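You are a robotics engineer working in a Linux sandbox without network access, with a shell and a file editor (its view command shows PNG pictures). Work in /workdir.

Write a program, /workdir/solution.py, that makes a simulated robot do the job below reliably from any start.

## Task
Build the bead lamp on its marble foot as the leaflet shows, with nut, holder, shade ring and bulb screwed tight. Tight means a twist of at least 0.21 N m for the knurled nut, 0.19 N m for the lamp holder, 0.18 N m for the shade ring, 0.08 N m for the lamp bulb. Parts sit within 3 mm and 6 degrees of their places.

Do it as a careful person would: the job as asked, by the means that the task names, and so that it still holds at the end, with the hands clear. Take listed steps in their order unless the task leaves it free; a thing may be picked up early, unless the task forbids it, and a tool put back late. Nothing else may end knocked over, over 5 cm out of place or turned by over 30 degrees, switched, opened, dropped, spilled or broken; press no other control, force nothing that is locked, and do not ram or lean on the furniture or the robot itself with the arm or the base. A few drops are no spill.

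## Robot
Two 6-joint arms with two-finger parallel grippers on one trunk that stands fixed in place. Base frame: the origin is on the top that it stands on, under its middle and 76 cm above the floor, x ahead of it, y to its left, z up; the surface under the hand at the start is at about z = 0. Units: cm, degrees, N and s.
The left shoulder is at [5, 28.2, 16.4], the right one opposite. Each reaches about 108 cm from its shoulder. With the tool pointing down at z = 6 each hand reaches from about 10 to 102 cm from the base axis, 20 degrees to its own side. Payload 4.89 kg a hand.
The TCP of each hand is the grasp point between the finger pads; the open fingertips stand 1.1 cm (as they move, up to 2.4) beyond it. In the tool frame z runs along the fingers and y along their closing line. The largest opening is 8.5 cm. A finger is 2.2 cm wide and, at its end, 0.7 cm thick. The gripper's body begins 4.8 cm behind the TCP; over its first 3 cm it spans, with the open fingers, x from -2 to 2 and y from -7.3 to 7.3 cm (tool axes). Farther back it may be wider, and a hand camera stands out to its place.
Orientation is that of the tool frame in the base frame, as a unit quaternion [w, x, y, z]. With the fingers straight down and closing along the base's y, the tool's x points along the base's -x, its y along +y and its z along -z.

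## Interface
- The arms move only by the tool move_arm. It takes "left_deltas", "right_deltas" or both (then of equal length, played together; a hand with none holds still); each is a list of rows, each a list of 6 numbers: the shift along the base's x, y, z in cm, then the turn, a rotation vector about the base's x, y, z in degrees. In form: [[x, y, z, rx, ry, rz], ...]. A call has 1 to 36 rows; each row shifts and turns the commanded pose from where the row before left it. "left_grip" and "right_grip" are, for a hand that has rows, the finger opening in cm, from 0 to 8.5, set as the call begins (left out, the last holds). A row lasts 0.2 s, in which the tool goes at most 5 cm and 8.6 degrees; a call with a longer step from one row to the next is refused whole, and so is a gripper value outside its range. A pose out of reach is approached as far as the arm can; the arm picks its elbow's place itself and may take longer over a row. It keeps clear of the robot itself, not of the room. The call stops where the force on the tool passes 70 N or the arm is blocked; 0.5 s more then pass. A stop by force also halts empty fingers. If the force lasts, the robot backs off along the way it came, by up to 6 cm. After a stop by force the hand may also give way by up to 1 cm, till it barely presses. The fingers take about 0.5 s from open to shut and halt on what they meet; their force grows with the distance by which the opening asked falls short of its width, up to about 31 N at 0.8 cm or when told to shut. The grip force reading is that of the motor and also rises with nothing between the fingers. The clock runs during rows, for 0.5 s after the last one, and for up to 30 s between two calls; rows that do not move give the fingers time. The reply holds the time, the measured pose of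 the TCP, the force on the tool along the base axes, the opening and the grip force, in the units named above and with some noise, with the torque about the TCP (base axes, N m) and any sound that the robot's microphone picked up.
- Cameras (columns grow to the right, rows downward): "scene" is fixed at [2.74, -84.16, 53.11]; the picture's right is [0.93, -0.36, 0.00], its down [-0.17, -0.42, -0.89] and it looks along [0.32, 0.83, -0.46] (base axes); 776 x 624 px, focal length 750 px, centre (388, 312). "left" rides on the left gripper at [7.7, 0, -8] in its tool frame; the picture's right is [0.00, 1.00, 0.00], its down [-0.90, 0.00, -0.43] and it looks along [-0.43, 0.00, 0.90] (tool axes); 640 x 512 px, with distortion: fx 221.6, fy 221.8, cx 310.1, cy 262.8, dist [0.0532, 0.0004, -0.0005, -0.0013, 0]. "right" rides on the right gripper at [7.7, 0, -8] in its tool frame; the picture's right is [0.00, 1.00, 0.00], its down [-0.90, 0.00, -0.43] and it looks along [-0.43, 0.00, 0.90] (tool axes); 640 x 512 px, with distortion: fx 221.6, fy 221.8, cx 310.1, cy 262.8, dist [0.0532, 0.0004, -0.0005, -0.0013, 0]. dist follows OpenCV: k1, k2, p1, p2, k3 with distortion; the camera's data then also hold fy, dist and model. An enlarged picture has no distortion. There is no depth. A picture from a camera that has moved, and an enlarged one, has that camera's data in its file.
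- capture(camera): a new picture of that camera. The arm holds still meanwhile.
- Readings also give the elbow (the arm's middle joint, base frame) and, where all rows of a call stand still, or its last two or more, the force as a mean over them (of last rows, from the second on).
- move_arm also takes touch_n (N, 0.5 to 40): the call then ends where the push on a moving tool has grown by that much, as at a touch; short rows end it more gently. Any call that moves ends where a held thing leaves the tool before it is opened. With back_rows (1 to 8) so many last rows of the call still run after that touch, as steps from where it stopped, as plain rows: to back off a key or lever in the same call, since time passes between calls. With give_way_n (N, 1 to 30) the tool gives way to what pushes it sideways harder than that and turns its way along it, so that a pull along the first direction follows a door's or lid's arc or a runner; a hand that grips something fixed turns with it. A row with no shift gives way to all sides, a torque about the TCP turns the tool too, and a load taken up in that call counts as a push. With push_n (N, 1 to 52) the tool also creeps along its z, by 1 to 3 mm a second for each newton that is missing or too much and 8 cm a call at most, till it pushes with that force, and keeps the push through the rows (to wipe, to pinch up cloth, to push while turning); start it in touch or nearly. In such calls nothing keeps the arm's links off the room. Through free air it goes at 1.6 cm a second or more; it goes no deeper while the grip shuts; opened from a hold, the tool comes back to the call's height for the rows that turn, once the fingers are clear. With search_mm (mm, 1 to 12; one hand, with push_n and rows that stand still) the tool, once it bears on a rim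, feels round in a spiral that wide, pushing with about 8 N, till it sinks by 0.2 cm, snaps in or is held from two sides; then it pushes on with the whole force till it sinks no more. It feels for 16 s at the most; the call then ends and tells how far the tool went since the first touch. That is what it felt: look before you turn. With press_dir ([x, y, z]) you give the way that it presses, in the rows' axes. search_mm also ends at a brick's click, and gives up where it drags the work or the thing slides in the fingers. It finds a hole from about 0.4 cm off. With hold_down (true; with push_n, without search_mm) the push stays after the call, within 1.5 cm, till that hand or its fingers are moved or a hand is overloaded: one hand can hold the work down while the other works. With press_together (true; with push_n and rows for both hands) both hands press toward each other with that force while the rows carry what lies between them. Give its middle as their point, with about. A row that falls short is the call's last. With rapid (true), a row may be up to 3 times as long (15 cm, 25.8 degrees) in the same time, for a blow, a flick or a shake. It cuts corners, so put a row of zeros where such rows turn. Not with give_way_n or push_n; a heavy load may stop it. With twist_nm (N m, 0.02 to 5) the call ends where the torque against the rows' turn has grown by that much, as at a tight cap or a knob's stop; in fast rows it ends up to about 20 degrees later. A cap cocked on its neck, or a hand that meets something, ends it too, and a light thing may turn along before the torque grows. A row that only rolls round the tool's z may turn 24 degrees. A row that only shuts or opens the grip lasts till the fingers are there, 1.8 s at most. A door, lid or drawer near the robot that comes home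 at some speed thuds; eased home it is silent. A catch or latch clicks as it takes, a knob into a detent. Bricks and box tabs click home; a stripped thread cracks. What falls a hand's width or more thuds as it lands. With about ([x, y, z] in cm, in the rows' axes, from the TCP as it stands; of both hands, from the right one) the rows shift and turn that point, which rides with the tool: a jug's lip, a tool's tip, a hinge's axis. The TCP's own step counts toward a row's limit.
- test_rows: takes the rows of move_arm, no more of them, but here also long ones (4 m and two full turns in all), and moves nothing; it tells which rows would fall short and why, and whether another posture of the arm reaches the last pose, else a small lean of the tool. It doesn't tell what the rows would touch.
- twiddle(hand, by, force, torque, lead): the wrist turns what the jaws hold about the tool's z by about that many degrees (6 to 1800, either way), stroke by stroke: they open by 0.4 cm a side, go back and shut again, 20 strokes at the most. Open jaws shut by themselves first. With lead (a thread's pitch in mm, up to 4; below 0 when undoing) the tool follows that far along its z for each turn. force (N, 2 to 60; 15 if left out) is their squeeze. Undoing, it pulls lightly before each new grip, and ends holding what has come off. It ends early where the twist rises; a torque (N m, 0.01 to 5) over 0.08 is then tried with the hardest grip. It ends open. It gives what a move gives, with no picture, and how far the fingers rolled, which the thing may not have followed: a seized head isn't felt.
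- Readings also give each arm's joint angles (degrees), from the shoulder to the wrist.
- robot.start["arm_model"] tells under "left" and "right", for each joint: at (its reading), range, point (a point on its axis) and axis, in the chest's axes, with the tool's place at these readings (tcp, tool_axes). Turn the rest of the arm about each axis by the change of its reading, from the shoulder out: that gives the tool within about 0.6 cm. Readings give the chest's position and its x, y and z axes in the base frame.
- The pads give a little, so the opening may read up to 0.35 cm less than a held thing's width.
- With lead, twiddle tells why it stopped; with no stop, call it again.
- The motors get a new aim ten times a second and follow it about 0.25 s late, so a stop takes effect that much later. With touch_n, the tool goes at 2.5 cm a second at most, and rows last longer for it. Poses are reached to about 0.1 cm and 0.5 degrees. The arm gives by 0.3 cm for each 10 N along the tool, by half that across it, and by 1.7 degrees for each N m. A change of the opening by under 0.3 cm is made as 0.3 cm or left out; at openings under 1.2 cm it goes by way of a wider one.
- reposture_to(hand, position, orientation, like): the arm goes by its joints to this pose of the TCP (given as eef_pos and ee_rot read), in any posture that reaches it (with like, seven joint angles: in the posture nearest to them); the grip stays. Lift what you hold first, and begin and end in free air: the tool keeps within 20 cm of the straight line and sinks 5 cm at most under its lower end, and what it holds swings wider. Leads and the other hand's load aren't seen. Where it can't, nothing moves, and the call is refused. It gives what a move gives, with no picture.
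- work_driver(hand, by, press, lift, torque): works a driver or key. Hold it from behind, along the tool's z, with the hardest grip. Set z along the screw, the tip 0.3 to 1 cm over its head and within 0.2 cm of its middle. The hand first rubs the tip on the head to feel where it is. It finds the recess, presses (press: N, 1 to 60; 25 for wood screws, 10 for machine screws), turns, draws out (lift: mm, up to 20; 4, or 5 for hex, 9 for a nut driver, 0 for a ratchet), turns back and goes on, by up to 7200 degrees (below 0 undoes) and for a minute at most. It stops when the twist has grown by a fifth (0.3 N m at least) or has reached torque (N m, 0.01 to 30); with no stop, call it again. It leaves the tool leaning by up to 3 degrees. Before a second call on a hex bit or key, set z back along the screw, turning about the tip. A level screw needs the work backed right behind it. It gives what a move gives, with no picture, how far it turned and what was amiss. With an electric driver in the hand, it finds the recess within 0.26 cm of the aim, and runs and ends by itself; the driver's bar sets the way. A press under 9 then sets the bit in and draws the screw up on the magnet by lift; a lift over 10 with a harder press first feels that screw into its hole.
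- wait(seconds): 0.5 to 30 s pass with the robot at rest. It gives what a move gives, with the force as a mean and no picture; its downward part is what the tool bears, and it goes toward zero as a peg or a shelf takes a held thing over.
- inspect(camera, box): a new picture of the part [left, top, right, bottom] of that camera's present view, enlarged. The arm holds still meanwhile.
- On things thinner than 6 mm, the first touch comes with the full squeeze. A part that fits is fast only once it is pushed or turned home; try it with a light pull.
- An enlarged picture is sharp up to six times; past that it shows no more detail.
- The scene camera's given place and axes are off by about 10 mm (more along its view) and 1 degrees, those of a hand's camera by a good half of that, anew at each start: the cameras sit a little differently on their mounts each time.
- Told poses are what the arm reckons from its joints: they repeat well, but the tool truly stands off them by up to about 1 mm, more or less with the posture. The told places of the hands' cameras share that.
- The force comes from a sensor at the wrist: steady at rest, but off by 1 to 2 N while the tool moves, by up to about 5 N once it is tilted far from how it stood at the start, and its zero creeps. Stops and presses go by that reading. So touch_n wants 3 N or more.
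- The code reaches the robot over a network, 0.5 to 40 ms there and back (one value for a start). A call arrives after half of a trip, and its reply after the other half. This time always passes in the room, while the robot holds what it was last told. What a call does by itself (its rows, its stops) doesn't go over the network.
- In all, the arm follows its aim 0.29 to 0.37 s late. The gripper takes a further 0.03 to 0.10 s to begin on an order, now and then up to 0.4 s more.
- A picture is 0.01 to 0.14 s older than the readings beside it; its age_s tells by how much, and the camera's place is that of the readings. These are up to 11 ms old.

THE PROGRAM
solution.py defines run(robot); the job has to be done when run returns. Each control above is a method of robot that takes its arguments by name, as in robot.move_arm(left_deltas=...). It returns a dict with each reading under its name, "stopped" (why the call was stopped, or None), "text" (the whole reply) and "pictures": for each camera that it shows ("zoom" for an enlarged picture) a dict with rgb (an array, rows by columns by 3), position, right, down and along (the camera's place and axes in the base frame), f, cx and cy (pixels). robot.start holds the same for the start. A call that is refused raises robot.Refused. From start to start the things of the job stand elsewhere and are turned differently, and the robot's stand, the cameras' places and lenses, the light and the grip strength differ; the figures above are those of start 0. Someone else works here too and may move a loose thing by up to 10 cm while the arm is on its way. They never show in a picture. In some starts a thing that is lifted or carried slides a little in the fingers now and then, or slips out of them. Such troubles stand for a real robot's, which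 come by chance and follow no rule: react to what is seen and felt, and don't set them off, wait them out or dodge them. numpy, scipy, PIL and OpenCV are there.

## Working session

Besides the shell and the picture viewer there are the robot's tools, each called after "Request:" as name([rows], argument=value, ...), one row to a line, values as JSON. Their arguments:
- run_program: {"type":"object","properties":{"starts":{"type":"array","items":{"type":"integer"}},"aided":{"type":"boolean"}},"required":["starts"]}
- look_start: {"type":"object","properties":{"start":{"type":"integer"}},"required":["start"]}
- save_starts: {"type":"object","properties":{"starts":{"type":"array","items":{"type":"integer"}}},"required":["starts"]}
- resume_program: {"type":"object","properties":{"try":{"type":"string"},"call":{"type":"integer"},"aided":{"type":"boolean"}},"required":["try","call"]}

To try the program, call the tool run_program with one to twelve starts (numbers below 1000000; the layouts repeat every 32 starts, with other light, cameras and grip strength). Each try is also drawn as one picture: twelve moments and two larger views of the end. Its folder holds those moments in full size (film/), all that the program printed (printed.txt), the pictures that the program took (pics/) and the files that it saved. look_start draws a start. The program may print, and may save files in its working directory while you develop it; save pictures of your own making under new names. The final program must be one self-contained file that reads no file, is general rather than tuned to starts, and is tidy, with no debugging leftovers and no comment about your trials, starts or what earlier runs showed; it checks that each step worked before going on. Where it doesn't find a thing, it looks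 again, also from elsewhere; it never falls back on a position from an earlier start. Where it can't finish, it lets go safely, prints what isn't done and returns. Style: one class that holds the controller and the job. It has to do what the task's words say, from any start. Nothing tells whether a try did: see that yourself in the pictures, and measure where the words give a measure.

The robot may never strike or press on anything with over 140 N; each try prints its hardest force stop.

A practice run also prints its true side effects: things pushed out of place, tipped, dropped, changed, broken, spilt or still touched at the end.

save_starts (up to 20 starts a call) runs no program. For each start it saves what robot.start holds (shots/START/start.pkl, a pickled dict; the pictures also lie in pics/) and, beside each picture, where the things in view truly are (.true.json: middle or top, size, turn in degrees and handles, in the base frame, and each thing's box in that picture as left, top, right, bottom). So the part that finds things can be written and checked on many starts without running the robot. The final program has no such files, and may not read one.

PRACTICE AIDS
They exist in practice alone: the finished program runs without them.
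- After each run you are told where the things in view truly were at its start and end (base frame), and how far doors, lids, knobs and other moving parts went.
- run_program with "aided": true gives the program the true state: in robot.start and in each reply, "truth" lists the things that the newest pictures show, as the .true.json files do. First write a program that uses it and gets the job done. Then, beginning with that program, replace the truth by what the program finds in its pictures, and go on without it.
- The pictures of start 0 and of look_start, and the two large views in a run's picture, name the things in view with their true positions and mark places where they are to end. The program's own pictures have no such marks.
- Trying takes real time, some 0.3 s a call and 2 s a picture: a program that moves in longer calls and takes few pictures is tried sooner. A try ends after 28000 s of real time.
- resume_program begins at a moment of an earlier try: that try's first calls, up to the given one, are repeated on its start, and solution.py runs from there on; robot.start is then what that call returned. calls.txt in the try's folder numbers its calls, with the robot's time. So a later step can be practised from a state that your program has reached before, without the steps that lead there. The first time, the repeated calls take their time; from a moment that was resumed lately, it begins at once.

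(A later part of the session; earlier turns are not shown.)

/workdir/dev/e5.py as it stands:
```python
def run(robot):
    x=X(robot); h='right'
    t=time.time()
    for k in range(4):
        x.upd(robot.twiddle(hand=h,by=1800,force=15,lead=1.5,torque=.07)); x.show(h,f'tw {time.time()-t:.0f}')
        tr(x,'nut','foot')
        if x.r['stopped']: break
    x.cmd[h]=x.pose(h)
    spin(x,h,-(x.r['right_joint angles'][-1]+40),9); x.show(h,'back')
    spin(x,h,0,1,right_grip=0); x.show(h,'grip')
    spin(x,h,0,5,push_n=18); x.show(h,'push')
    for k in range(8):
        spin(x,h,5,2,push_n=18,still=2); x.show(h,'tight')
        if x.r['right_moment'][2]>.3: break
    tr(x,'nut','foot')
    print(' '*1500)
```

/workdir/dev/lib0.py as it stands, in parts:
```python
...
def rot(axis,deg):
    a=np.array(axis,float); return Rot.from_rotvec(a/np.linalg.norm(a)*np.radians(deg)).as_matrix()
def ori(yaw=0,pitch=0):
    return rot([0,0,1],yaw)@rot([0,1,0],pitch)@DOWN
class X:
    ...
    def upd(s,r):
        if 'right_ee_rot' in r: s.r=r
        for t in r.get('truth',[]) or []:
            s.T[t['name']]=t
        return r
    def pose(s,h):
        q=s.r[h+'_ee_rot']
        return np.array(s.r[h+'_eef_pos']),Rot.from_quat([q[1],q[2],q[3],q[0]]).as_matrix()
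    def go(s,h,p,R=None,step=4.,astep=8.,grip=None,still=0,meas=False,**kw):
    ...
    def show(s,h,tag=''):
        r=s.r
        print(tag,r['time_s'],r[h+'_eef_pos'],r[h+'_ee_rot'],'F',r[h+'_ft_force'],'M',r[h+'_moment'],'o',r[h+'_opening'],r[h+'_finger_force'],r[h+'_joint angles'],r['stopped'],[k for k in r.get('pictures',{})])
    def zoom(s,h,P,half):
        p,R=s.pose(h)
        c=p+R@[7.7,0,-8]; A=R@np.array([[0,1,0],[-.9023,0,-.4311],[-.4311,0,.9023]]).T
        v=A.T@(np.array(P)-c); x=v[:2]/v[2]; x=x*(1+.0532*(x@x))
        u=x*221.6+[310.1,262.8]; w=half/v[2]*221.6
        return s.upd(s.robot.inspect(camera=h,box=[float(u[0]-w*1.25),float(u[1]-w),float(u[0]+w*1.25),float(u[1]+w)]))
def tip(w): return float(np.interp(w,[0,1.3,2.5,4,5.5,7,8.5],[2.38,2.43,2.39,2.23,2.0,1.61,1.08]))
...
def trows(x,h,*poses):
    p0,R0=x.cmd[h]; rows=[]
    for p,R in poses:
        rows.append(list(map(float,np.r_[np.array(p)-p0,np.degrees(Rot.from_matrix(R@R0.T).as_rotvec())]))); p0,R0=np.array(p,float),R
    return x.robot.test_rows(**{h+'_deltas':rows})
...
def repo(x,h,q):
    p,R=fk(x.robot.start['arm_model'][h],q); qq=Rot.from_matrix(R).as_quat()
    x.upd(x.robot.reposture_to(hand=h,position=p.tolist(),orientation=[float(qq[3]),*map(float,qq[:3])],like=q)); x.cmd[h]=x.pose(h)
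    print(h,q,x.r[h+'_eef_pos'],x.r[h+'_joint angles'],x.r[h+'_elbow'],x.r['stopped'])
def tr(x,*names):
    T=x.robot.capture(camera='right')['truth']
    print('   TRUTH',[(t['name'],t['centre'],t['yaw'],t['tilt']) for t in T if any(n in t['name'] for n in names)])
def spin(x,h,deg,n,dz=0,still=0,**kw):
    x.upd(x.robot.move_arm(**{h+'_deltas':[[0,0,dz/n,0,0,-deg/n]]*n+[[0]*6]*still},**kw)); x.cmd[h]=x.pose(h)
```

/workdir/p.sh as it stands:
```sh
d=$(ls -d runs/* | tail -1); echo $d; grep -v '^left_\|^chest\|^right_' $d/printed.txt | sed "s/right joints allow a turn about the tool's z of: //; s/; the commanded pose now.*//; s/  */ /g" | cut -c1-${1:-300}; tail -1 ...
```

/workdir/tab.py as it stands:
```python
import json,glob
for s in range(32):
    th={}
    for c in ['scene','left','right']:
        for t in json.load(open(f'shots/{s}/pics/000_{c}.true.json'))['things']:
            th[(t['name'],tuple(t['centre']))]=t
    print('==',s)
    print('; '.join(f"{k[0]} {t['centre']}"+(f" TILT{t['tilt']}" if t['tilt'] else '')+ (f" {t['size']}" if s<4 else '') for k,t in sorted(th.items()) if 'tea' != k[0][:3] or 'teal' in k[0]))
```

```bash
cd /workdir; python tab.py | cut -c1-1100 | head -70
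```

```text
== 0
knurled nut [24.6, 31.3, 1.3] [2.9, 2.8, 1.0]; lamp bulb [31.3, -11.7, 3.6] [3.2, 3.2, 5.6]; lamp collar [44.2, -12.1, 1.3] TILT22 [4.2, 4.2, 1.1]; lamp holder [21.7, 18.6, 2.4] [3.6, 3.6, 3.2]; lamp spacer [23.9, 0.4, 1.3] [2.4, 2.3, 0.9]; lamp spacer [24.2, 13.1, 1.3] [2.4, 2.3, 0.9]; leaflet [58.5, -27.7, 13.3] [42.0, 19.3, 26.5]; oak bead [25.6, -20.9, 2.1] [5.6, 5.6, 2.6]; opal shade [40.3, -33.9, 4.5] [7.5, 7.5, 7.4]; red bead [30.1, 30.0, 0.9] [3.5, 3.5, 1.7]; shade dish [23.1, -30.4, 1.4] [8.3, 8.3, 1.2]; shade lid [38.0, -20.7, 2.2] [8.2, 8.2, 2.7]; shade ring [23.9, -12.7, 1.6] [4.0, 4.0, 1.6]; teal bead [24.1, 6.9, 1.9] [4.4, 4.4, 2.2]
== 1
knurled nut [18.0, 32.3, 1.3] [2.9, 2.8, 1.0]; lamp bulb [32.1, -8.8, 3.6] [3.2, 3.2, 5.6]; lamp collar [39.6, -6.9, 1.4] [4.2, 4.2, 1.1]; lamp holder [22.6, 22.6, 2.4] [3.6, 3.6, 3.2]; lamp spacer [17.0, 14.5, 1.1] TILT42 [2.4, 2.3, 0.9]; lamp spacer [19.6, -1.1, 1.0] TILT31 [2.4, 2.3, 0.9]; lid [65.6, 14.5, 10.7] [8.2, 8.2, 1.8]; oak bead [31.1, -18.3, 2.1] [5.6, 5.6, 2.6]; opal shade [45.3, -28.9, 4.5] [7.5, 7.5, 7.4]; red bead [16.4, 24.4, 1.7] [3.5, 3.5, 1.7]; shade dish [30.1, -28.8, 1.4] [8.3, 8.3, 1.2]; shade lid [40.7, -16.1, 2.2] [8.2, 8.2, 2.7]; shade ring [22.7, -12.1, 1.6] [4.0, 4.0, 1.6]; teal bead [21.7, 8.1, 1.9] [4.4, 4.4, 2.2]
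== 2
knurled nut [23.7, 29.3, 1.3] [2.9, 2.8, 1.0]; lamp bulb [25.5, -17.5, 2.0] TILT77 [3.2, 3.2, 5.6]; lamp collar [35.1, -13.9, 1.4] [4.2, 4.2, 1.1]; lamp holder [20.0, 21.9, 2.4] [3.6, 3.6, 3.2]; lamp spacer [20.8, -1.4, 1.3] [2.4, 2.3, 0.9]; lamp spacer [22.0, 11.2, 1.3] [2.4, 2.3, 0.9]; leaflet [54.7, -28.8, 13.3] [42.0, 19.3, 26.5]; lid [65.6, 0.6, 10.7] [8.2, 8.2, 1.8]; oak bead [21.5, -22.9, 2.1] [5.6, 5.6, 2.6]; opal shade [36.2, -39.7, 4.2] TILT9 [7.5, 7.5, 7.4]; red bead [27.4, 23.6, 1.3] TILT28 [3.5, 3.5, 1.7]; shade dish [20.6, -32.8, 1.4] [8.3, 8.3, 1.2]; shade lid [34.0, -23.0, 2.2] [8.2, 8.2, 2.7]; shade ring [18.7, -12.1, 1.6] [4.0, 4.0, 1.6]; teal bead [21.4, 5.0, 1.9] [4.4, 4.4, 2.2]
== 3
knurled nut [20.0, 21.6, 1.3] [2.9, 2.8, 1.0]; lamp bulb [36.7, -18.5, 2.0] TILT77 [3.2, 3.2, 5.6]; lamp collar [44.6, -15.4, 1.3] TILT22 [4.2, 4.2, 1.1]; lamp holder [24.1, 6.9, 2.4] [3.6, 3.6, 3.2]; lamp spacer [18.2, 4.2, 1.1] TILT41 [2.4, 2.3, 0.9]; lamp spacer [21.0, -9.1, 1.3] [2.4, 2.3, 0.9]; lid [66.9, 2.0, 10.7] [8.2, 8.2, 1.8]; oak bead [34.4, -29.4, 2.1] [5.6, 5.6, 2.6]; opal shade [43.3, -44.4, 4.4] TILT11 [7.5, 7.5, 7.4]; red bead [20.7, 15.4, 1.7] [3.5, 3.5, 1.7]; shade dish [29.6, -39.9, 1.4] [8.3, 8.3, 1.2]; shade lid [43.6, -27.0, 2.2] [8.2, 8.2, 2.7]; shade ring [26.2, -27.3, 1.6] [4.0, 4.0, 1.6]; sugar bowl lid [52.1, -0.6, 7.6] [7.8, 7.8, 3.6]; teal bead [25.3, 1.2, 1.9] [4.4, 4.4, 2.2]
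== 4
knurled nut [19.9, 26.7, 1.3]; lamp bulb [29.2, -15.3, 3.6]; lamp collar [42.2, -13.9, 1.3] TILT21; lamp holder [19.8, 18.6, 2.4]; lamp spacer [17.5, 10.8, 0.9] TILT25; lamp spacer [19.9, -5.3, 1.3]; lid [66.0, 2.4, 10.7]; oak bead [21.2, -24.0, 2.1]; opal shade [34.6, -35.3, 4.5]; red bead [26.2, 21.0, 1.3] TILT24; shade dish [24.0, -34.7, 1.4]; shade lid [36.5, -23.9, 2.2]; shade ring [21.8, -16.7, 1.6]; sugar bowl lid [51.0, 1.5, 7.6]; teal bead [17.5, 3.3, 1.7] TILT29
== 5
knurled nut [23.5, 32.9, 1.3]; lamp bulb [29.0, -10.1, 3.6]; lamp collar [36.7, -9.8, 1.4]; lamp holder [22.9, 20.6, 2.4]; lamp spacer [21.9, 2.1, 1.3]; lamp spacer [22.6, 14.8, 1.3]; lid [66.6, 6.0, 10.7]; oak bead [22.5, -18.6, 2.1]; opal shade [35.2, -34.0, 4.5]; red bead [23.2, 26.7, 1.7]; shade dish [23.0, -29.3, 1.4]; shade lid [35.9, -19.0, 2.2]; shade ring [21.6, -11.2, 1.6]; teal bead [22.2, 8.6, 1.9]
== 6
knurled nut [24.8, 29.4, 1.3]; lamp bulb [29.2, -12.8, 3.6]; lamp collar [36.9, -12.2, 1.4]; lamp holder [17.3, 18.6, 2.1] TILT20; lamp spacer [21.6, -0.9, 1.3]; lamp spacer [26.9, 22.9, 0.5]; lid [66.1, 4.9, 10.7]; oak bead [24.1, -22.3, 2.1]; opal shade [38.9, -33.7, 4.5]; red bead [24.7, 16.1, 1.7]; shade dish [24.0, -32.3, 1.4]; shade lid [36.5, -21.4, 2.2]; shade ring [21.9, -14.3, 1.6]; sugar bowl lid [51.0, 4.0, 7.6]; teal bead [25.7, 8.0, 1.7] TILT33
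== 7
knurled nut [20.6, 24.5, 1.3]; lamp bulb [26.0, -22.4, 2.1] TILT76; lamp collar [36.2, -17.4, 1.4]; lamp holder [20.6, 12.1, 2.4]; lamp spacer [18.8, -5.2, 1.3]; lamp spacer [24.4, 6.5, 1.1] TILT41; leaflet [56.8, -30.3, 13.3]; lid [65.1, 0.0, 10.7]; oak bead [23.5, -27.7, 2.1]; opal shade [35.9, -41.6, 4.5]; red bead [20.6, 18.3, 1.7]; shade dish [23.6, -37.7, 1.4]; shade lid [35.9, -26.6, 2.2]; shade ring [19.7, -21.4, 1.6]; sugar bowl lid [50.1, -1.1, 7.6]; teal bead [20.7, 0.1, 1.9]
== 8
knurled nut [17.7, 32.7, 1.3]; lamp bulb [30.0, -14.9, 2.1] TILT76; lamp collar [37.9, -7.2, 1.4]; lamp holder [20.3, 14.0, 2.4]; lamp spacer [15.0, 14.8, 0.5]; lamp spacer [21.3, 2.0, 1.3]; leaflet [61.1, -17.1, 13.3]; lid [64.7, 13.3, 10.7]; oak bead [26.5, -18.9, 2.1]; opal shade [41.0, -31.7, 4.5]; red bead [17.5, 25.0, 1.7]; shade dish [27.7, -28.8, 1.4]; shade lid [38.7, -16.4, 2.2]; shade ring [23.3, -11.2, 1.6]; teal bead [20.6, 8.4, 1.9]
== 9
knurled nut [23.1, 29.1, 1.3]; lamp bulb [28.0, -14.0, 3.6]; lamp collar [35.7, -13.8, 1.4]; lamp holder [17.6, 16.1, 2.1] TILT19; lamp spacer [17.3, -3.0, 1.1] TILT44; lamp spacer [26.1, 10.1, 0.9] TILT24; leaflet [56.3, -29.2, 13.3]; lid [65.8, 1.6, 10.7]; oak bead [22.4, -23.2, 2.1]; opal shade [31.2, -39.7, 4.4] TILT12; red bead [22.7, 22.9, 1.7]; shade dish [21.7, -33.1, 1.4]; shade lid [34.8, -23.0, 2.2]; shade ring [19.4, -13.4, 1.6]; teal bead [21.5, 4.8, 1.9]
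== 10
knurled nut [21.8, 33.9, 0.9] TILT20; lamp bulb [31.7, -6.9, 3.6]; lamp collar [39.2, -5.0, 1.4]; lamp holder [14.7, 20.7, 2.1] TILT17; lamp spacer [20.2, 16.0, 1.3]; lamp spacer [22.2, 3.5, 1.3]; leaflet [63.3, -14.8, 13.3]; lid [65.1, 16.7, 10.7]; oak bead [29.1, -16.3, 2.1]; opal shade [45.1, -26.5, 4.5]; shade dish [29.9, -27.0, 1.4]; shade lid [40.4, -14.1, 2.2]; shade ring [22.5, -8.8, 1.6]; teal bead [21.2, 9.9, 1.9]
== 11
knurled nut [27.0, 35.3, 1.3]; lamp bulb [30.9, -8.0, 3.6]; lamp collar [38.6, -7.9, 1.4]; lamp holder [24.8, 22.9, 2.4]; lamp spacer [24.3, 1.8, 1.1] TILT37; lamp spacer [30.0, 20.9, 0.9] TILT26; leaflet [60.9, -21.8, 13.3]; oak bead [25.1, -17.0, 2.1]; opal shade [34.1, -34.4, 4.3] TILT10; red bead [26.5, 29.1, 1.7]; shade dish [24.2, -26.9, 1.4]; shade lid [37.5, -17.1, 2.2]; shade ring [24.5, -10.4, 1.6]; teal bead [24.9, 11.0, 1.9]
== 12
knurled nut [21.9, 29.3, 1.3]; lamp bulb [28.8, -17.2, 2.1] TILT76; lamp collar [40.8, -14.2, 1.4]; lamp holder [21.3, 13.4, 2.4]; lamp spacer [21.6, -1.6, 1.3]; lamp spacer [26.2, 11.5, 0.9] TILT22; lid [66.1, 4.2, 10.7]; oak bead [25.0, -23.4, 2.1]; opal shade [36.6, -34.5, 4.5]; red bead [24.6, 19.7, 1.7]; shade dish [24.3, -33.3, 1.4]; shade lid [37.5, -23.3, 2.2]; shade ring [23.4, -15.2, 1.6]; teal bead [21.7, 4.9, 1.9]
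== 13
knurled nut [23.6, 26.2, 1.1] TILT26; lamp bulb [27.3, -16.6, 3.6]; lamp collar [35.0, -15.9, 1.4]; lamp holder [19.7, 13.7, 2.4]; lamp spacer [19.6, -4.8, 1.3]; lamp spacer [24.1, 7.8, 0.9] TILT22; lid [64.0, 1.4, 10.7]; oak bead [22.3, -26.1, 2.1]; opal shade [34.2, -38.3, 4.5]; red bead [15.7, 26.0, 1.5] TILT37; shade dish [22.3, -36.1, 1.4]; shade lid [34.7, -25.1, 2.2]; shade ring [20.0, -18.1, 1.6]; sugar bowl lid [49.0, 0.4, 7.6]; teal bead [17.8, 2.3, 1.9]
== 14
knurled nut [27.0, 2.3, 1.1] TILT30; lamp bulb [27.2, -25.4, 2.1] TILT76; lamp collar [39.7, -21.4, 1.4]; lamp holder [30.0, 19.5, 2.2] TILT22; lamp spacer [17.7, -9.3, 1.1] TILT41; lamp spacer [20.4, 2.3, 1.3]; lid [66.2, -10.0, 10.7]; oak bead [19.2, -30.1, 2.1]; opal shade [33.9, -43.9, 4.5]; red bead [25.0, 14.8, 1.7]; shade dish [19.4, -41.0, 1.4]; shade lid [33.3, -31.9, 2.2]; shade ring [19.8, -22.9, 1.6]; sugar bowl [51.2, -8.8, 3.3]; sugar bowl lid [51.2, -8.8, 7.6]; teal bead [22.3, -3.2, 1.9]
== 15
knurled nut [17.9, 16.8, 1.0] TILT22; lamp bulb [28.3, -8.4, 3.6]; lamp collar [36.0, -8.2, 1.4]; lamp holder [17.9, 22.5, 2.1] TILT18; lamp spacer [20.9, 2.4, 1.3]; lamp spacer [28.9, 25.4, 0.5]; lid [66.0, 7.3, 10.7]; oak bead [22.7, -17.6, 2.1]; opal shade [37.0, -30.7, 4.5]; red bead [22.4, 34.8, 1.7]; shade dish [22.1, -27.6, 1.4]; shade lid [35.2, -17.4, 2.2]; shade ring [20.9, -9.5, 1.6]; sugar bowl lid [51.0, 7.2, 7.6]; teal bead [21.8, 10.3, 1.9]
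== 16
knurled nut [23.9, 30.3, 1.3]; lamp bulb [26.7, -13.0, 3.6]; lamp collar [34.4, -13.1, 1.4]; lamp holder [22.5, 18.0, 2.4]; lamp spacer [20.4, -0.4, 1.3]; lamp spacer [21.8, 12.2, 1.3]; leaflet [55.3, -29.4, 13.3]; lid [65.2, 0.8, 10.7]; oak bead [23.5, -21.0, 2.1]; opal shade [33.8, -39.9, 4.2] TILT9; red bead [22.3, 23.7, 1.7]; shade dish [19.0, -30.8, 1.4]; shade lid [33.1, -22.2, 2.2]; shade ring [19.3, -13.6, 1.6]; teal bead [21.1, 6.1, 1.9]
== 17
knurled nut [19.0, 28.7, 1.3]; lamp bulb [33.7, -11.5, 3.6]; lamp collar [45.1, -10.7, 1.4]; lamp holder [22.5, 17.8, 2.4]; lamp spacer [20.7, 10.8, 1.3]; lamp spacer [24.7, -0.6, 1.3]; leaflet [62.8, -19.5, 13.3]; lid [68.1, 10.7, 10.7]; oak bead [29.8, -21.5, 2.1]; opal shade [41.9, -33.6, 4.5]; red bead [21.8, 23.9, 1.7]; shade dish [31.0, -31.4, 1.4]; shade lid [42.7, -21.5, 2.2]; shade ring [25.2, -13.5, 1.6]; teal bead [26.7, 10.8, 1.9]
== 18
knurled nut [19.8, 33.3, 1.3]; lamp bulb [33.3, -7.4, 3.6]; lamp collar [40.9, -5.8, 1.4]; lamp holder [22.2, 21.8, 2.4]; lamp spacer [22.8, 16.0, 1.3]; lamp spacer [23.7, 1.4, 1.3]; leaflet [63.1, -17.8, 13.3]; oak bead [29.5, -17.5, 2.1]; opal shade [43.0, -26.1, 4.5]; red bead [21.4, 27.9, 1.7]; shade dish [33.3, -26.3, 1.4]; shade lid [41.7, -15.0, 2.2]; shade ring [26.3, -9.8, 1.6]; teal bead [23.6, 9.8, 1.9]
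== 19
knurled nut [20.3, 28.8, 1.3]; lamp bulb [30.9, -11.5, 3.6]; lamp collar [38.5, -9.7, 1.4]; lamp holder [14.9, 16.4, 2.2] TILT23; lamp spacer [17.9, 23.3, 1.3]; lamp spacer [18.7, -2.9, 1.3]; lid [64.8, 11.4, 10.7]; oak bead [29.2, -21.2, 2.1]; opal shade [41.0, -30.0, 4.5]; red bead [14.7, 29.6, 1.7]; shade dish [28.7, -31.5, 1.4]; shade lid [40.8, -19.8, 2.2]; shade ring [24.4, -12.2, 1.6]; sugar bowl lid [50.1, 8.3, 7.6]; teal bead [20.8, 5.6, 1.9]
== 20
knurled nut [17.6, 21.3, 1.3]; lamp bulb [29.5, -20.5, 3.6]; lamp collar [37.1, -19.0, 1.4]; lamp holder [16.3, 9.1, 2.4]; lamp spacer [16.0, -4.5, 0.9] TILT28; lamp spacer [22.8, 6.5, 1.1] TILT38; leaflet [59.9, -27.9, 13.3]; lid [64.2, 1.0, 10.7]; oak bead [25.4, -30.4, 2.1]; opal shade [38.8, -39.3, 4.5]; red bead [18.2, 15.1, 1.7]; shade dish [26.4, -40.4, 1.4]; shade lid [37.7, -28.2, 2.2]; shade ring [23.8, -21.1, 1.6]; teal bead [24.0, 1.4, 1.6] TILT24
== 21
knurled nut [26.2, 21.5, 0.5]; lamp bulb [32.9, -13.5, 3.6]; lamp collar [45.0, -10.6, 1.4]; lamp holder [18.4, 17.6, 2.4]; lamp spacer [23.0, 12.3, 1.3]; lamp spacer [23.2, -5.6, 1.0] TILT32; lid [66.9, 9.2, 10.7]; oak bead [26.6, -24.3, 2.1]; opal shade [43.3, -38.6, 4.3] TILT9; red bead [22.1, 27.8, 1.7]; shade dish [30.5, -33.5, 1.4]; shade lid [42.5, -21.3, 2.2]; shade ring [25.8, -15.9, 1.6]; sugar bowl lid [52.2, 6.2, 7.6]; teal bead [22.9, 3.7, 1.9]
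== 22
knurled nut [27.2, 26.6, 1.3]; lamp bulb [30.0, -16.7, 3.6]; lamp collar [37.7, -16.9, 1.4]; lamp holder [25.8, 14.3, 2.4]; lamp spacer [20.0, -3.4, 1.1] TILT42; lamp spacer [25.2, 10.0, 1.3]; leaflet [57.4, -31.6, 13.3]; lid [68.5, -3.0, 10.7]; oak bead [22.8, -26.5, 2.1]; opal shade [36.2, -43.1, 4.4] TILT11; red bead [28.7, 19.9, 1.7]; shade dish [22.8, -35.5, 1.4]; shade lid [36.4, -26.0, 2.2]; shade ring [22.6, -17.3, 1.6]; teal bead [21.2, 2.6, 1.9]
== 23
knurled nut [24.8, 31.3, 1.1] TILT30; lamp bulb [32.5, -10.1, 3.6]; lamp collar [43.4, -8.3, 1.4]; lamp holder [22.1, 19.4, 2.4]; lamp spacer [22.6, 13.6, 1.3]; lamp spacer [23.8, 0.9, 1.3]; leaflet [64.1, -19.3, 13.3]; lid [67.4, 11.2, 10.7]; oak bead [27.2, -19.5, 2.1]; opal shade [42.5, -33.1, 4.5]; red bead [19.0, 26.0, 1.7]; shade dish [29.3, -30.0, 1.4]; shade lid [42.5, -19.7, 2.2]; shade ring [25.4, -12.3, 1.6]; teal bead [22.2, 7.6, 1.9]
== 24
knurled nut [14.8, 23.5, 1.1] TILT30; lamp bulb [30.9, -10.4, 3.6]; lamp collar [38.5, -8.8, 1.4]; lamp holder [16.4, 16.3, 2.4]; lamp spacer [22.2, -2.6, 1.3]; lamp spacer [22.9, 14.9, 1.3]; leaflet [59.2, -18.4, 13.3]; lid [65.2, 11.9, 10.7]; oak bead [27.1, -20.4, 2.1]; opal shade [40.7, -29.0, 4.5]; red bead [22.7, 23.0, 1.4] TILT33; shade dish [28.3, -30.3, 1.4]; shade lid [42.1, -18.0, 2.2]; shade ring [23.9, -12.7, 1.6]; teal bead [20.1, 6.5, 1.9]
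== 25
knurled nut [29.1, 27.6, 1.0] TILT23; lamp bulb [34.6, -9.4, 2.1] TILT76; lamp collar [44.0, -5.9, 1.2] TILT21; lamp holder [27.5, 22.0, 2.4]; lamp spacer [24.2, 2.9, 1.3]; lamp spacer [24.5, 15.6, 1.3]; leaflet [62.4, -21.2, 13.3]; oak bead [27.9, -17.2, 2.1]; opal shade [38.4, -29.0, 4.5]; red bead [20.6, 24.9, 1.3] TILT28; shade dish [26.1, -28.5, 1.4]; shade lid [38.7, -17.8, 2.2]; shade ring [24.2, -10.4, 1.6]; teal bead [24.4, 9.4, 1.9]
== 26
knurled nut [28.2, 24.9, 1.3]; lamp bulb [28.0, -18.2, 3.6]; lamp collar [35.7, -18.5, 1.4]; lamp holder [24.0, 12.8, 2.4]; lamp spacer [21.8, -5.6, 1.3]; lamp spacer [27.0, 7.0, 1.1] TILT43; leaflet [57.0, -33.4, 13.3]; lid [66.6, -4.8, 10.7]; oak bead [25.0, -26.7, 2.1]; opal shade [33.0, -38.7, 4.5]; red bead [24.7, 18.9, 1.7]; shade dish [22.3, -37.5, 1.4]; shade lid [34.3, -27.6, 2.2]; shade ring [20.6, -18.9, 1.6]; teal bead [19.8, 1.9, 1.9]
== 27
knurled nut [20.4, 31.8, 1.3]; lamp bulb [28.5, -5.7, 3.6]; lamp collar [38.7, -5.6, 1.4]; lamp holder [22.7, 25.0, 2.4]; lamp spacer [21.6, 6.6, 1.3]; lamp spacer [22.4, 19.3, 1.3]; leaflet [57.4, -19.5, 13.3]; oak bead [22.9, -14.8, 2.1]; opal shade [34.3, -28.8, 4.5]; red bead [27.4, 30.3, 1.3] TILT25; shade dish [20.0, -24.3, 1.4]; shade lid [35.4, -14.6, 2.2]; shade ring [21.1, -6.7, 1.6]; teal bead [19.8, 13.0, 1.9]
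== 28
knurled nut [17.8, 31.8, 1.3]; lamp bulb [36.2, -10.4, 2.1] TILT76; lamp collar [43.8, -7.4, 1.4]; lamp holder [19.9, 19.6, 2.4]; lamp spacer [20.0, -1.5, 1.0] TILT33; lamp spacer [20.8, 13.9, 1.3]; lid [65.7, 14.9, 10.7]; oak bead [29.2, -19.2, 2.1]; opal shade [47.2, -32.3, 4.2] TILT9; red bead [18.8, 25.7, 1.7]; shade dish [30.9, -29.1, 1.4]; shade lid [43.3, -19.6, 2.2]; shade ring [25.6, -11.7, 1.6]; sugar bowl lid [51.1, 11.4, 7.6]; teal bead [21.9, 7.7, 1.9]
== 29
knurled nut [23.8, 28.6, 1.3]; lamp bulb [33.1, -12.7, 3.6]; lamp collar [40.7, -11.2, 1.4]; lamp holder [24.4, 16.0, 2.4]; lamp spacer [23.0, 10.9, 1.3]; lamp spacer [24.3, -1.7, 1.3]; leaflet [62.4, -21.0, 13.3]; lid [67.8, 8.9, 10.7]; oak bead [27.2, -22.1, 2.1]; opal shade [44.7, -33.8, 4.5]; red bead [26.6, 23.5, 1.2] TILT18; shade dish [30.1, -32.6, 1.4]; shade lid [41.3, -20.4, 2.2]; shade ring [26.0, -14.9, 1.6]; sugar bowl lid [53.0, 6.4, 7.6]; teal bead [23.6, 4.8, 1.9]
== 30
knurled nut [21.4, 29.0, 1.3]; lamp bulb [33.0, -12.8, 3.6]; lamp collar [40.6, -11.4, 1.4]; lamp holder [22.6, 16.7, 2.4]; lamp spacer [24.2, -1.8, 1.3]; lamp spacer [25.9, 29.0, 0.9] TILT22; lid [67.9, 8.4, 10.7]; oak bead [32.4, -22.8, 2.1]; opal shade [22.2, -11.6, 4.2] TILT8; red bead [22.0, 22.8, 1.7]; shade dish [29.7, -32.7, 1.4]; shade lid [45.6, -37.5, 1.9] TILT11; shade ring [24.0, -20.8, 1.6]; teal bead [27.6, 7.4, 1.6] TILT27
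== 31
knurled nut [25.2, 25.4, 1.0] TILT21; lamp bulb [29.3, -17.4, 3.6]; lamp collar [41.7, -12.8, 1.1] TILT16; lamp holder [16.4, 12.0, 2.1] TILT18; lamp spacer [18.0, 6.8, 1.3]; lamp spacer [20.8, -8.9, 0.9] TILT25; lid [65.7, 1.3, 10.7]; oak bead [24.5, -27.0, 2.1]; opal shade [37.1, -37.0, 4.5]; red bead [16.9, 18.4, 1.4] TILT31; shade dish [24.7, -37.0, 1.4]; shade lid [36.9, -25.8, 2.2]; shade ring [22.1, -19.0, 1.6]; sugar bowl lid [50.7, 0.0, 7.6]; teal bead [24.0, 4.7, 1.9]
```

View /workdir/start0/pics/000_scene.png

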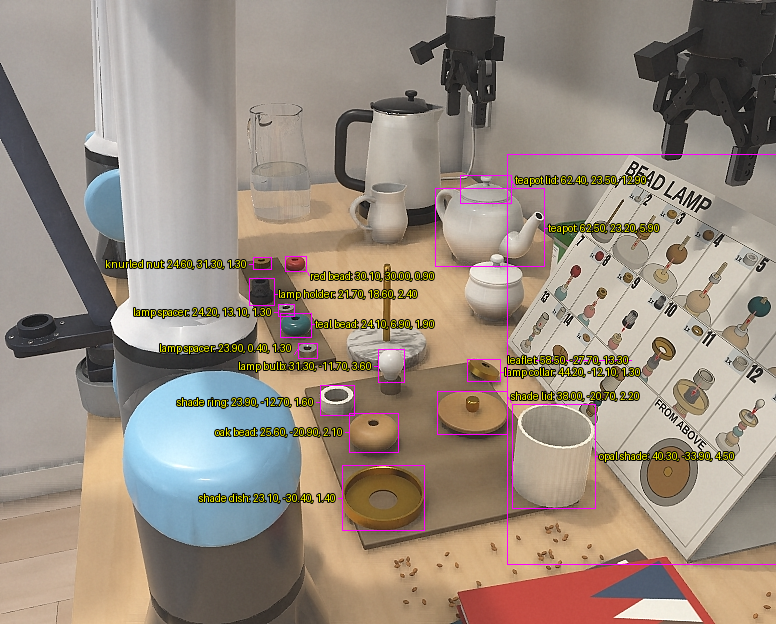

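```bash
cd /workdir; cat > dev/e7.py <<'EOF'
def run(robot):
    x=X(robot); h='right'
    print(robot.start['arm_model']['left'])
    p=x.pose(h)[0]
    x.go(h,[p[0]-6,p[1],35],ori(0),step=5)
    x.go(h,[35,-25,32],ori(0),step=5)
    p=x.pose('left')[0]
    x.go('left',[p[0]-6,p[1],35],ori(0),step=5)
    x.go('left',[35,28,32],ori(0),step=5,grip=0)
    for F in ([31,-11],[35,-11],[31,6],[35,6]):
        F=np.array(F+[0.])
        x.go(h,F+[0,0,20],ori(0),step=5,grip=4.2)
        for az in (60,75,90,110):
            out=[]
            for a in (35,45,55):
                for roll in (0,90,-90):
                    u=np.array([np.cos(np.radians(az)),np.sin(np.radians(az)),0])
                    z=-u*np.sin(np.radians(a))-np.array([0,0,np.cos(np.radians(a))])
                    xx=u*np.cos(np.radians(a))-np.array([0,0,np.sin(np.radians(a))])
                    R=np.c_[xx,np.cross(z,xx),z]@rot([0,0,1],roll)
                    p=F+u*4.3+[0,0,2.4]-z*2.4
                    t=trows(x,'left',(p+u*10+[0,0,15],R),(p+[0,0,3],R),(p,R))['text']
                    out.append(f"{a}/{roll}:{'ok' if 'every row is in reach' in t else '--'}")
            print(F,az,' '.join(out))
    print(t)
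    print(' '*1500)
EOF
cat dev/lib0.py dev/e7.py > solution.py
```

```text
(no output)
```

Request:
run_program(starts=[5], aided=true)

```text
start 5: the program ran to its end; ended at 13 s after 152 calls; force stops 0; side effects: none; picture: runs/017_start5/film.png
truly, at the start (base frame, cm): lamp collar middle [36.7, -9.8, 1.4], turned -93.0 degrees; oak bead middle [22.5, -18.6, 2.1], turned -33.0 degrees; lamp spacer middle [22.6, 14.8, 1.3], turned -93.0 degrees; teal bead middle [22.2, 8.6, 1.9], turned -93.0 degrees; lamp spacer middle [21.9, 2.1, 1.3], turned -93.0 degrees; red bead middle [23.2, 26.7, 1.7], turned -93.0 degrees; shade dish middle [23.0, -29.3, 1.4], turned -93.0 degrees; opal shade middle [35.2, -34.0, 4.5], turned -145.0 degrees; shade lid middle [35.9, -19.0, 2.2], turned -93.0 degrees; knurled nut middle [23.5, 32.9, 1.3], turned -93.0 degrees; lamp holder middle [22.9, 20.6, 2.4], turned -93.0 degrees; shade ring middle [21.6, -11.2, 1.6], turned -93.0 degrees; lamp bulb middle [29.0, -10.1, 3.6], turned -93.0 degrees; teapot lid middle [59.5, 25.7, 12.9], turned 107.0 degrees; teapot middle [59.6, 25.4, 5.9], turned 107.0 degrees; lid middle [66.6, 6.0, 10.7], turned 87.0 degrees
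truly, at the end (base frame, cm): lamp collar middle [36.7, -9.8, 1.4], turned -93.0 degrees; oak bead middle [22.5, -18.6, 2.1], turned -33.0 degrees; lamp spacer middle [22.6, 14.8, 1.3], turned -93.0 degrees; teal bead middle [22.2, 8.6, 1.9], turned -93.0 degrees; lamp spacer middle [21.9, 2.1, 1.3], turned -93.0 degrees; red bead middle [23.2, 26.7, 1.7], turned -93.0 degrees; shade dish middle [23.0, -29.3, 1.4], turned -93.0 degrees; opal shade middle [35.2, -34.0, 4.5], turned -145.0 degrees; shade lid middle [35.9, -19.0, 2.2], turned -93.0 degrees; knurled nut middle [23.5, 32.9, 1.3], turned -93.0 degrees; lamp holder middle [22.9, 20.6, 2.4], turned -93.0 degrees; shade ring middle [21.6, -11.2, 1.6], turned -93.0 degrees; lamp bulb middle [29.0, -10.1, 3.6], turned -93.0 degrees; lamp foot middle [32.2, 0.2, 6.6], turned -93.0 degrees; sugar bowl lid middle [51.5, 5.8, 7.6], turned 87.0 degrees; sugar bowl middle [51.5, 5.8, 3.3], turned 87.0 degrees
truly, parts that move: kettle lid turns from 0 (shut) to 82 (open) degrees: -0 at the start, -0 to -0 on the way, -0 at the end
5/90:ok 45/-90:ok 55/0:ok 55/90:ok 55/-90:ok
[31.  6.  0.] 60 35/0:ok 35/90:ok 35/-90:ok 45/0:ok 45/90:ok 45/-90:ok 55/0:ok 55/90:ok 55/-90:ok
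[31.  6.  0.] 75 35/0:ok 35/90:ok 35/-90:ok 45/0:ok 45/90:ok 45/-90:ok 55/0:ok 55/90:ok 55/-90:ok
[31.  6.  0.] 90 35/0:ok 35/90:-- 35/-90:ok 45/0:ok 45/90:-- 45/-90:ok 55/0:-- 55/90:-- 55/-90:--
[31.  6.  0.] 110 35/0:-- 35/90:-- 35/-90:-- 45/0:-- 45/90:-- 45/-90:-- 55/0:-- 55/90:-- 55/-90:--
[35.  6.  0.] 60 35/0:ok 35/90:ok 35/-90:ok 45/0:ok 45/90:ok 45/-90:ok 55/0:ok 55/90:ok 55/-90:ok
[35.  6.  0.] 75 35/0:ok 35/90:ok 35/-90:ok 45/0:ok 45/90:ok 45/-90:ok 55/0:ok 55/90:ok 55/-90:ok
[35.  6.  0.] 90 35/0:ok 35/90:-- 35/-90:ok 45/0:ok 45/90:-- 45/-90:ok 55/0:ok 55/90:-- 55/-90:ok
[35.  6.  0.] 110 35/0:ok 35/90:ok 35/-90:ok 45/0:-- 45/90:-- 45/-90:-- 55/0:-- 55/90:-- 55/-90:--
left hand would fall short: row 1, 2, 3 (row 1: the arm would meet the robot's body; short by 1.7 cm and 6.0 degrees; another posture of the arm reaches the last pose)
```

```bash
cd /workdir; bash p.sh 1200
```

```text
runs/017_start5
{'at': [3.96, 14.49, 0.0, 88.05, 102.52, 90.21, 3.8], 'range': [[-170.0, 170.0], [-95.0, 112.0], [0.0, 0.0], [2.0, 164.0], [-66.0, 273.0], [-170.0, 170.0], [-175.0, 175.0]], 'point': [[6.0, 42.0, 0.0], [5.05, 28.23, 0.0], [5.05, 28.23, 0.0], [16.56, 40.57, 41.15], [54.73, 37.92, 32.64], [53.86, 25.25, 32.64], [63.83, 24.6, 22.64]], 'axis': [[0.0, 0.0, -1.0], [0.0691, 0.9976, 0.0], [0.0, 0.0, 0.0], [0.0691, 0.9976, 0.0], [-0.0691, -0.9976, 0.0], [0.9976, -0.0691, -0.0004], [0.0001, -0.0037, 1.0]], 'slides': [False, False, False, False, False, False, False], 'tcp': [63.83, 24.65, 8.43], 'tool_axes': [[-1.0, 0.0028, 0.0001], [0.0028, 1.0, 0.0037], [-0.0001, 0.0037, -1.0]]}
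[ 31. -11. 0.] 60 35/0:ok 35/90:-- 35/-90:ok 45/0:ok 45/90:ok 45/-90:ok 55/0:ok 55/90:ok 55/-90:ok
[ 31. -11. 0.] 75 35/0:ok 35/90:-- 35/-90:ok 45/0:ok 45/90:-- 45/-90:ok 55/0:ok 55/90:-- 55/-90:ok
[ 31. -11. 0.] 90 35/0:ok 35/90:ok 35/-90:ok 45/0:ok 45/90:ok 45/-90:ok 55/0:ok 55/90:ok 55/-90:ok
[ 31. -11. 0.] 110 35/0:ok 35/90:ok 35/-90:ok 45/0:ok 45/90:ok 45/-90:ok 55/0:-- 55/90:-- 55/-90:--
[ 35. -11. 0.] 60 35/0:ok 35/90:-- 35/-90:ok 45/0:ok 45/90:ok 45/-90:ok 55/0:ok 55/90:ok 55/-90:ok
[ 35. -11. 0.] 75 35/0:ok 35/90:-- 35/-90:ok 45/0:ok 45/90:-- 45/-90:ok 55/0:ok 55/90:-- 55/-90:ok
[ 35. -11. 0.] 90 35/0:ok 35/90:ok 35/-90:ok 45/0:ok 45/90:ok 45/-90:ok 55/0:ok 55/90:ok 55/-90:ok
[ 35. -11. 0.] 110 35/0:ok 35/90:ok 35/-90:ok 45/0:ok 45/90:ok 45/-90:ok 55/0:ok 55/90:ok 55/-90:ok
[31. 6. 0.] 60 35/0:ok 35/90:ok 35/-90:ok 45/0:ok 45/90:ok 45/-90:ok 55/0:ok 55/90:ok 55/-90:ok
[31. 6. 0.] 75 35/0:ok 35/90:ok 35/-90:ok 45/0:ok 45/90:ok 45/-90:ok 55/0:ok 55/90:ok 55/-90:ok
[31. 6. 0.] 90 35/0:ok 35/90:-- 35/-90:ok 45/0:ok 45/90:-- 45/-90:ok 55/0:-- 55/90:-- 55/-90:--
[31. 6. 0.] 110 35/0:-- 35/90:-- 35/-90:-- 45/0:-- 45/90:-- 45/-90:-- 55/0:-- 55/90:-- 55/-90:--
[35. 6. 0.] 60 35/0:ok 35/90:ok 35/-90:ok 45/0:ok 45/90:ok 45/-90:ok 55/0:ok 55/90:ok 55/-90:ok
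[35. 6. 0.] 75 35/0:ok 35/90:ok 35/-90:ok 45/0:ok 45/90:ok 45/-90:ok 55/0:ok 55/90:ok 55/-90:ok
[35. 6. 0.] 90 35/0:ok 35/90:-- 35/-90:ok 45/0:ok 45/90:-- 45/-90:ok 55/0:ok 55/90:-- 55/-90:ok
[35. 6. 0.] 110 35/0:ok 35/90:ok 35/-90:ok 45/0:-- 45/90:-- 45/-90:-- 55/0:-- 55/90:-- 55/-90:--
left hand would fall short: row 1, 2, 3 (row 1: the arm would meet the robot's body; short by 1.7 cm and 6.0 degrees; another posture of the arm reaches the last pose)
 
152 13.1 s test_rows
```

```bash
cd /workdir
cat >> dev/lib0.py <<'EOF'
PARK={'left':[50,-28,0,66,38,90,50],'right':[-50,-28,0,66,38,90,-50]}
def holdpose(F,az=75,a=45,roll=-90):
    u=np.array([np.cos(np.radians(az)),np.sin(np.radians(az)),0])
    z=-u*np.sin(np.radians(a))-np.array([0,0,np.cos(np.radians(a))])
    xx=u*np.cos(np.radians(a))-np.array([0,0,np.sin(np.radians(a))])
    R=np.c_[xx,np.cross(z,xx),z]@rot([0,0,1],roll)
    return np.array([F[0],F[1],1.8])+u*4.5-z*2.38-xx*.7,R,u
def hold(x,F,n=20):
    p,R,u=holdpose(F); q=Rot.from_matrix(R).as_quat()
    x.go('left',x.cmd['left'][0],grip=0)
    x.upd(x.robot.reposture_to(hand='left',position=(p+u*12+[0,0,16]).tolist(),orientation=[float(q[3]),*map(float,q[:3])])); x.cmd['left']=x.pose('left'); x.show('left','pre')
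    x.go('left',p+[0,0,2.5],R); x.go('left',p+[0,0,.5],R,still=1); x.show('left','above')
    x.upd(x.robot.move_arm(left_deltas=[[0]*6]*6,push_n=n,press_dir=[0,0,-1],hold_down=True)); x.show('left','hold'); print('want',p); x.cmd['left']=x.pose('left')
def unhold(x,F):
    p,R,u=holdpose(F)
    x.go('left',p+[0,0,2.5],R,meas=True); x.go('left',p+u*12+[0,0,16],R)
def tw(x,name,n=5,**kw):
    h='right'
    for k in range(n):
        t=time.time()
        x.upd(x.robot.twiddle(hand=h,**kw)); x.show(h,f'tw {time.time()-t:.0f}'); print('   left F',x.r['left_ft_force'],x.r['left_moment'])
        tr(x,name,'foot')
        if x.r['stopped']: break
    x.cmd[h]=x.pose(h)
def probe(x,name,lim,grip=0):
    h='right'
    spin(x,h,0,3,right_grip=grip); x.show(h,'grip')
    for k in range(12):
        spin(x,h,1.5,1,still=2); x.show(h,'probe')
        if x.r['right_moment'][2]>lim: break
    tr(x,name,'foot')
    spin(x,h,0,3,right_grip=x.r['right_opening']+1); x.show(h,'open')
def pick(x,h,c,yaw,w,tipz,grip=0,pre=None):
    pre=pre or min(8.5,w+1.5); tz=tipz+tip(w)
    x.go(h,[c[0],c[1],18],ori(yaw),grip=pre)
    x.go(h,[c[0],c[1],tz+1]); x.go(h,[c[0],c[1],tz],still=1)
    x.go(h,[c[0],c[1],tz],grip=grip,still=4); x.show(h,'picked')
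    return x.pose(h)[0][2]
EOF
cat > dev/e8.py <<'EOF'
def run(robot):
    x=X(robot); h='right'
    N={t['name']:t['centre'] for t in robot.start['truth']}
    x.go(h,[35,-25,32],ori(0))
    repo(x,'left',PARK['left'])
    F=np.array([32.2,.2])
    def down(h,xy,z0,z1,name):
        x.go(h,[*xy,z0+3]); x.go(h,[*xy,z0+.3],still=1)
        x.go(h,[*xy,z1],step=.1,touch_n=4); x.show(h,'down'); tr(x,name,'foot')
    def pic(P,half): x.zoom('right',P,half)
    # holder
    off=pick(x,h,N['lamp holder'],90,2.7,.8+1.3)-.8
    x.go(h,[*N['lamp holder'][:2],22]); x.go(h,[*F,22],ori(0)); pic([*F,15],5)
    hold(x,F); robot.capture(camera='scene'); robot.capture(camera='left')
    down(h,F,13.1+off,11.5+off,'holder')
    tw(x,'holder',by=1800,force=15,lead=1.5,torque=.27)
    probe(x,'holder',.24)
    x.go(h,[*F,25]); pic([*F,14],5)
    unhold(x,F)
    H=[t for t in robot.capture(camera=h)['truth'] if 'holder' in t['name']][0]['centre']; F=np.array(H[:2]); z0=H[2]-1.6; print('holder',H)
    # dish
    x.go(h,[35,-25,32],ori(0)); repo(x,'right',PARK['right'])
    h='left'
    x.go(h,[35,20,32],ori(0)); x.go(h,[33,-10,25],ori(-60))
    c=np.array(N['shade dish']); d=ori(-60)[:,1]*4.0
    off=pick(x,h,c+d,-60,.4,.8+.4,pre=2.5)-.8
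    x.zoom(h,c,6)
    x.go(h,[*(c+d)[:2],22]); x.go(h,[*(F+d[:2]),22]); x.zoom(h,[*F,17],6); tr(x,'dish')
    down(h,F+d[:2],z0+3.2+off,z0+.5+off,'dish')
    x.go(h,x.cmd[h][0],grip=2,still=3); x.go(h,[*(F+d[:2]),25]); x.zoom(h,[*F,14],6); tr(x,'dish')
    x.go(h,[35,25,32],ori(0))
    h='right'
    x.go(h,[35,-20,32],ori(0))
    # ring
    off=pick(x,h,N['shade ring'],0,4.0,.8+.6)-.8
    x.go(h,[*N['shade ring'][:2],22]); x.go(h,[*F,22],ori(0)); pic([*F,17],5)
    hold(x,F)
    down(h,F,z0+3.2+off,z0+1+off,'ring')
    tw(x,'ring',by=1800,force=15,lead=2,torque=.26)
    probe(x,'ring',.23)
    x.go(h,[*F,26]); pic([*F,15],5)
    # bulb
    off=pick(x,h,N['lamp bulb'],0,3.2,3.0,grip=2.9)-.8
    x.go(h,[*N['lamp bulb'][:2],24]); x.go(h,[*F,24],ori(0)); pic([*F,18],5)
    down(h,F,z0+3.2+off,z0+1+off,'bulb')
    tw(x,'bulb',by=1800,force=10,lead=2,torque=.12)
    probe(x,'bulb',.11,grip=2.9)
    x.go(h,[*F,30]); pic([*F,17],5)
    unhold(x,F)
    # shade
    off=pick(x,h,N['opal shade'],0,7.5,5.0,grip=7.2)-.8
    x.go(h,[*N['opal shade'][:2],30]); x.go(h,[*F,30],ori(0)); pic([*F,22],7)
    down(h,F,z0+2.5+off,z0+.8+off,'shade')
    x.go(h,x.cmd[h][0],grip=8.5,still=3); x.go(h,[*F,30]); pic([*F,18],7)
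    # lid
    off=pick(x,h,N['shade lid'],0,1.5,2.2)-.8
    x.go(h,[*N['shade lid'][:2],30]); x.go(h,[*F,30],ori(0)); pic([*F,23],7)
    down(h,F,z0+8.8+off,z0+7+off,'lid')
    x.go(h,x.cmd[h][0],grip=3,still=3); x.go(h,[*F,32]); pic([*F,20],7); tr(x,'')
    print(' '*1500)
EOF
cat dev/lib0.py dev/e8.py > solution.py
```

```text
(no output)
```

Request:
run_program(starts=[5], aided=true)

```text
start 5: the program ran to its end; ended at 353 s after 143 calls; force stops 0; side effects: none; picture: runs/018_start5/film.png
truly, at the start (base frame, cm): lamp collar middle [36.7, -9.8, 1.4], turned -93.0 degrees; oak bead middle [22.5, -18.6, 2.1], turned -33.0 degrees; lamp spacer middle [22.6, 14.8, 1.3], turned -93.0 degrees; teal bead middle [22.2, 8.6, 1.9], turned -93.0 degrees; lamp spacer middle [21.9, 2.1, 1.3], turned -93.0 degrees; red bead middle [23.2, 26.7, 1.7], turned -93.0 degrees; shade dish middle [23.0, -29.3, 1.4], turned -93.0 degrees; opal shade middle [35.2, -34.0, 4.5], turned -145.0 degrees; shade lid middle [35.9, -19.0, 2.2], turned -93.0 degrees; knurled nut middle [23.5, 32.9, 1.3], turned -93.0 degrees; lamp holder middle [22.9, 20.6, 2.4], turned -93.0 degrees; shade ring middle [21.6, -11.2, 1.6], turned -93.0 degrees; lamp bulb middle [29.0, -10.1, 3.6], turned -93.0 degrees; teapot lid middle [59.5, 25.7, 12.9], turned 107.0 degrees; teapot middle [59.6, 25.4, 5.9], turned 107.0 degrees; lid middle [66.6, 6.0, 10.7], turned 87.0 degrees
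truly, at the end (base frame, cm): lamp collar middle [36.7, -9.8, 1.4], turned -93.0 degrees; oak bead middle [22.6, -18.6, 2.1], turned -33.0 degrees; lamp spacer middle [22.6, 14.8, 1.3], turned -93.0 degrees; teal bead middle [22.2, 8.6, 1.9], turned -93.0 degrees; lamp spacer middle [21.9, 2.1, 1.3], turned -93.0 degrees; red bead middle [23.2, 26.7, 1.7], turned -93.0 degrees; shade dish middle [23.0, -29.3, 1.4], turned -93.0 degrees; opal shade middle [31.8, 0.3, 5.5], turned -148.0 degrees; shade lid middle [31.9, 0.3, 17.0], turned -94.0 degrees; knurled nut middle [23.5, 32.9, 1.3], turned -93.0 degrees; lamp holder middle [31.5, 0.5, 14.1], turned 165.0 degrees; shade ring middle [31.5, 0.5, 14.7], turned -109.0 degrees; lamp bulb middle [29.0, -10.1, 3.6], turned -97.0 degrees; sugar bowl lid middle [51.5, 5.8, 7.6], turned 87.0 degrees; lamp bead board middle [22.7, 17.8, 0.4], turned -93.0 degrees; lamp foot middle [31.5, 0.5, 6.6], turned -106.0 degrees
truly, parts that move: kettle lid turns from 0 (shut) to 82 (open) degrees: -0 at the start, -0 to -0 on the way, -0 at the end
.3, -0.4] M[-0.04, 0.15, -0.01] o1.59/38.7 j6 42.9 | right joints allow a turn about the tool's z of: [130.0, -210.0]
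   TRUTH [('shade lid', [31.9, 0.4, 20.8], -93.0, 0), ('lamp foot', [31.5, 0.5, 6.6], -106.0, 0), ('sugar bowl lid', [51.5, 5.8, 7.6], 87.0, 0)]
   TRUTH [('lamp collar', [36.7, -9.8, 1.4], -93.0, 0), ('oak bead', [22.6, -18.6, 2.1], -33.0, 0), ('lamp spacer', [22.6, 14.8, 1.3], -93.0, 0), ('teal bead', [22.2, 8.6, 1.9], -93.0, 0), ('lamp spacer', [21.9, 2.1, 1.3], -93.0, 0), ('red bead', [23.2, 26.7, 1.7], -93.0, 0), ('shade dish', [23.0, -29.3, 1.4], -93.0, 0), ('opal shade', [31.8, 0.3, 5.5], -148.0, 0), ('shade lid', [31.9, 0.3, 17.0], -94.0, 0), ('knurled nut', [23.5, 32.9, 1.3], -93.0, 0), ('lamp holder', [31.5, 0.5, 14.1], 165.0, 0), ('shade ring', [31.5, 0.5, 14.7], -109.0, 0), ('lamp bulb', [29.0, -10.1, 3.6], -97.0, 0), ('sugar bowl lid', [51.5, 5.8, 7.6], 87.0, 0), ('lamp bead board', [22.7, 17.8, 0.4], -93.0, 0), ('lamp foot', [31.5, 0.5, 6.6], -106.0, 0)]
```

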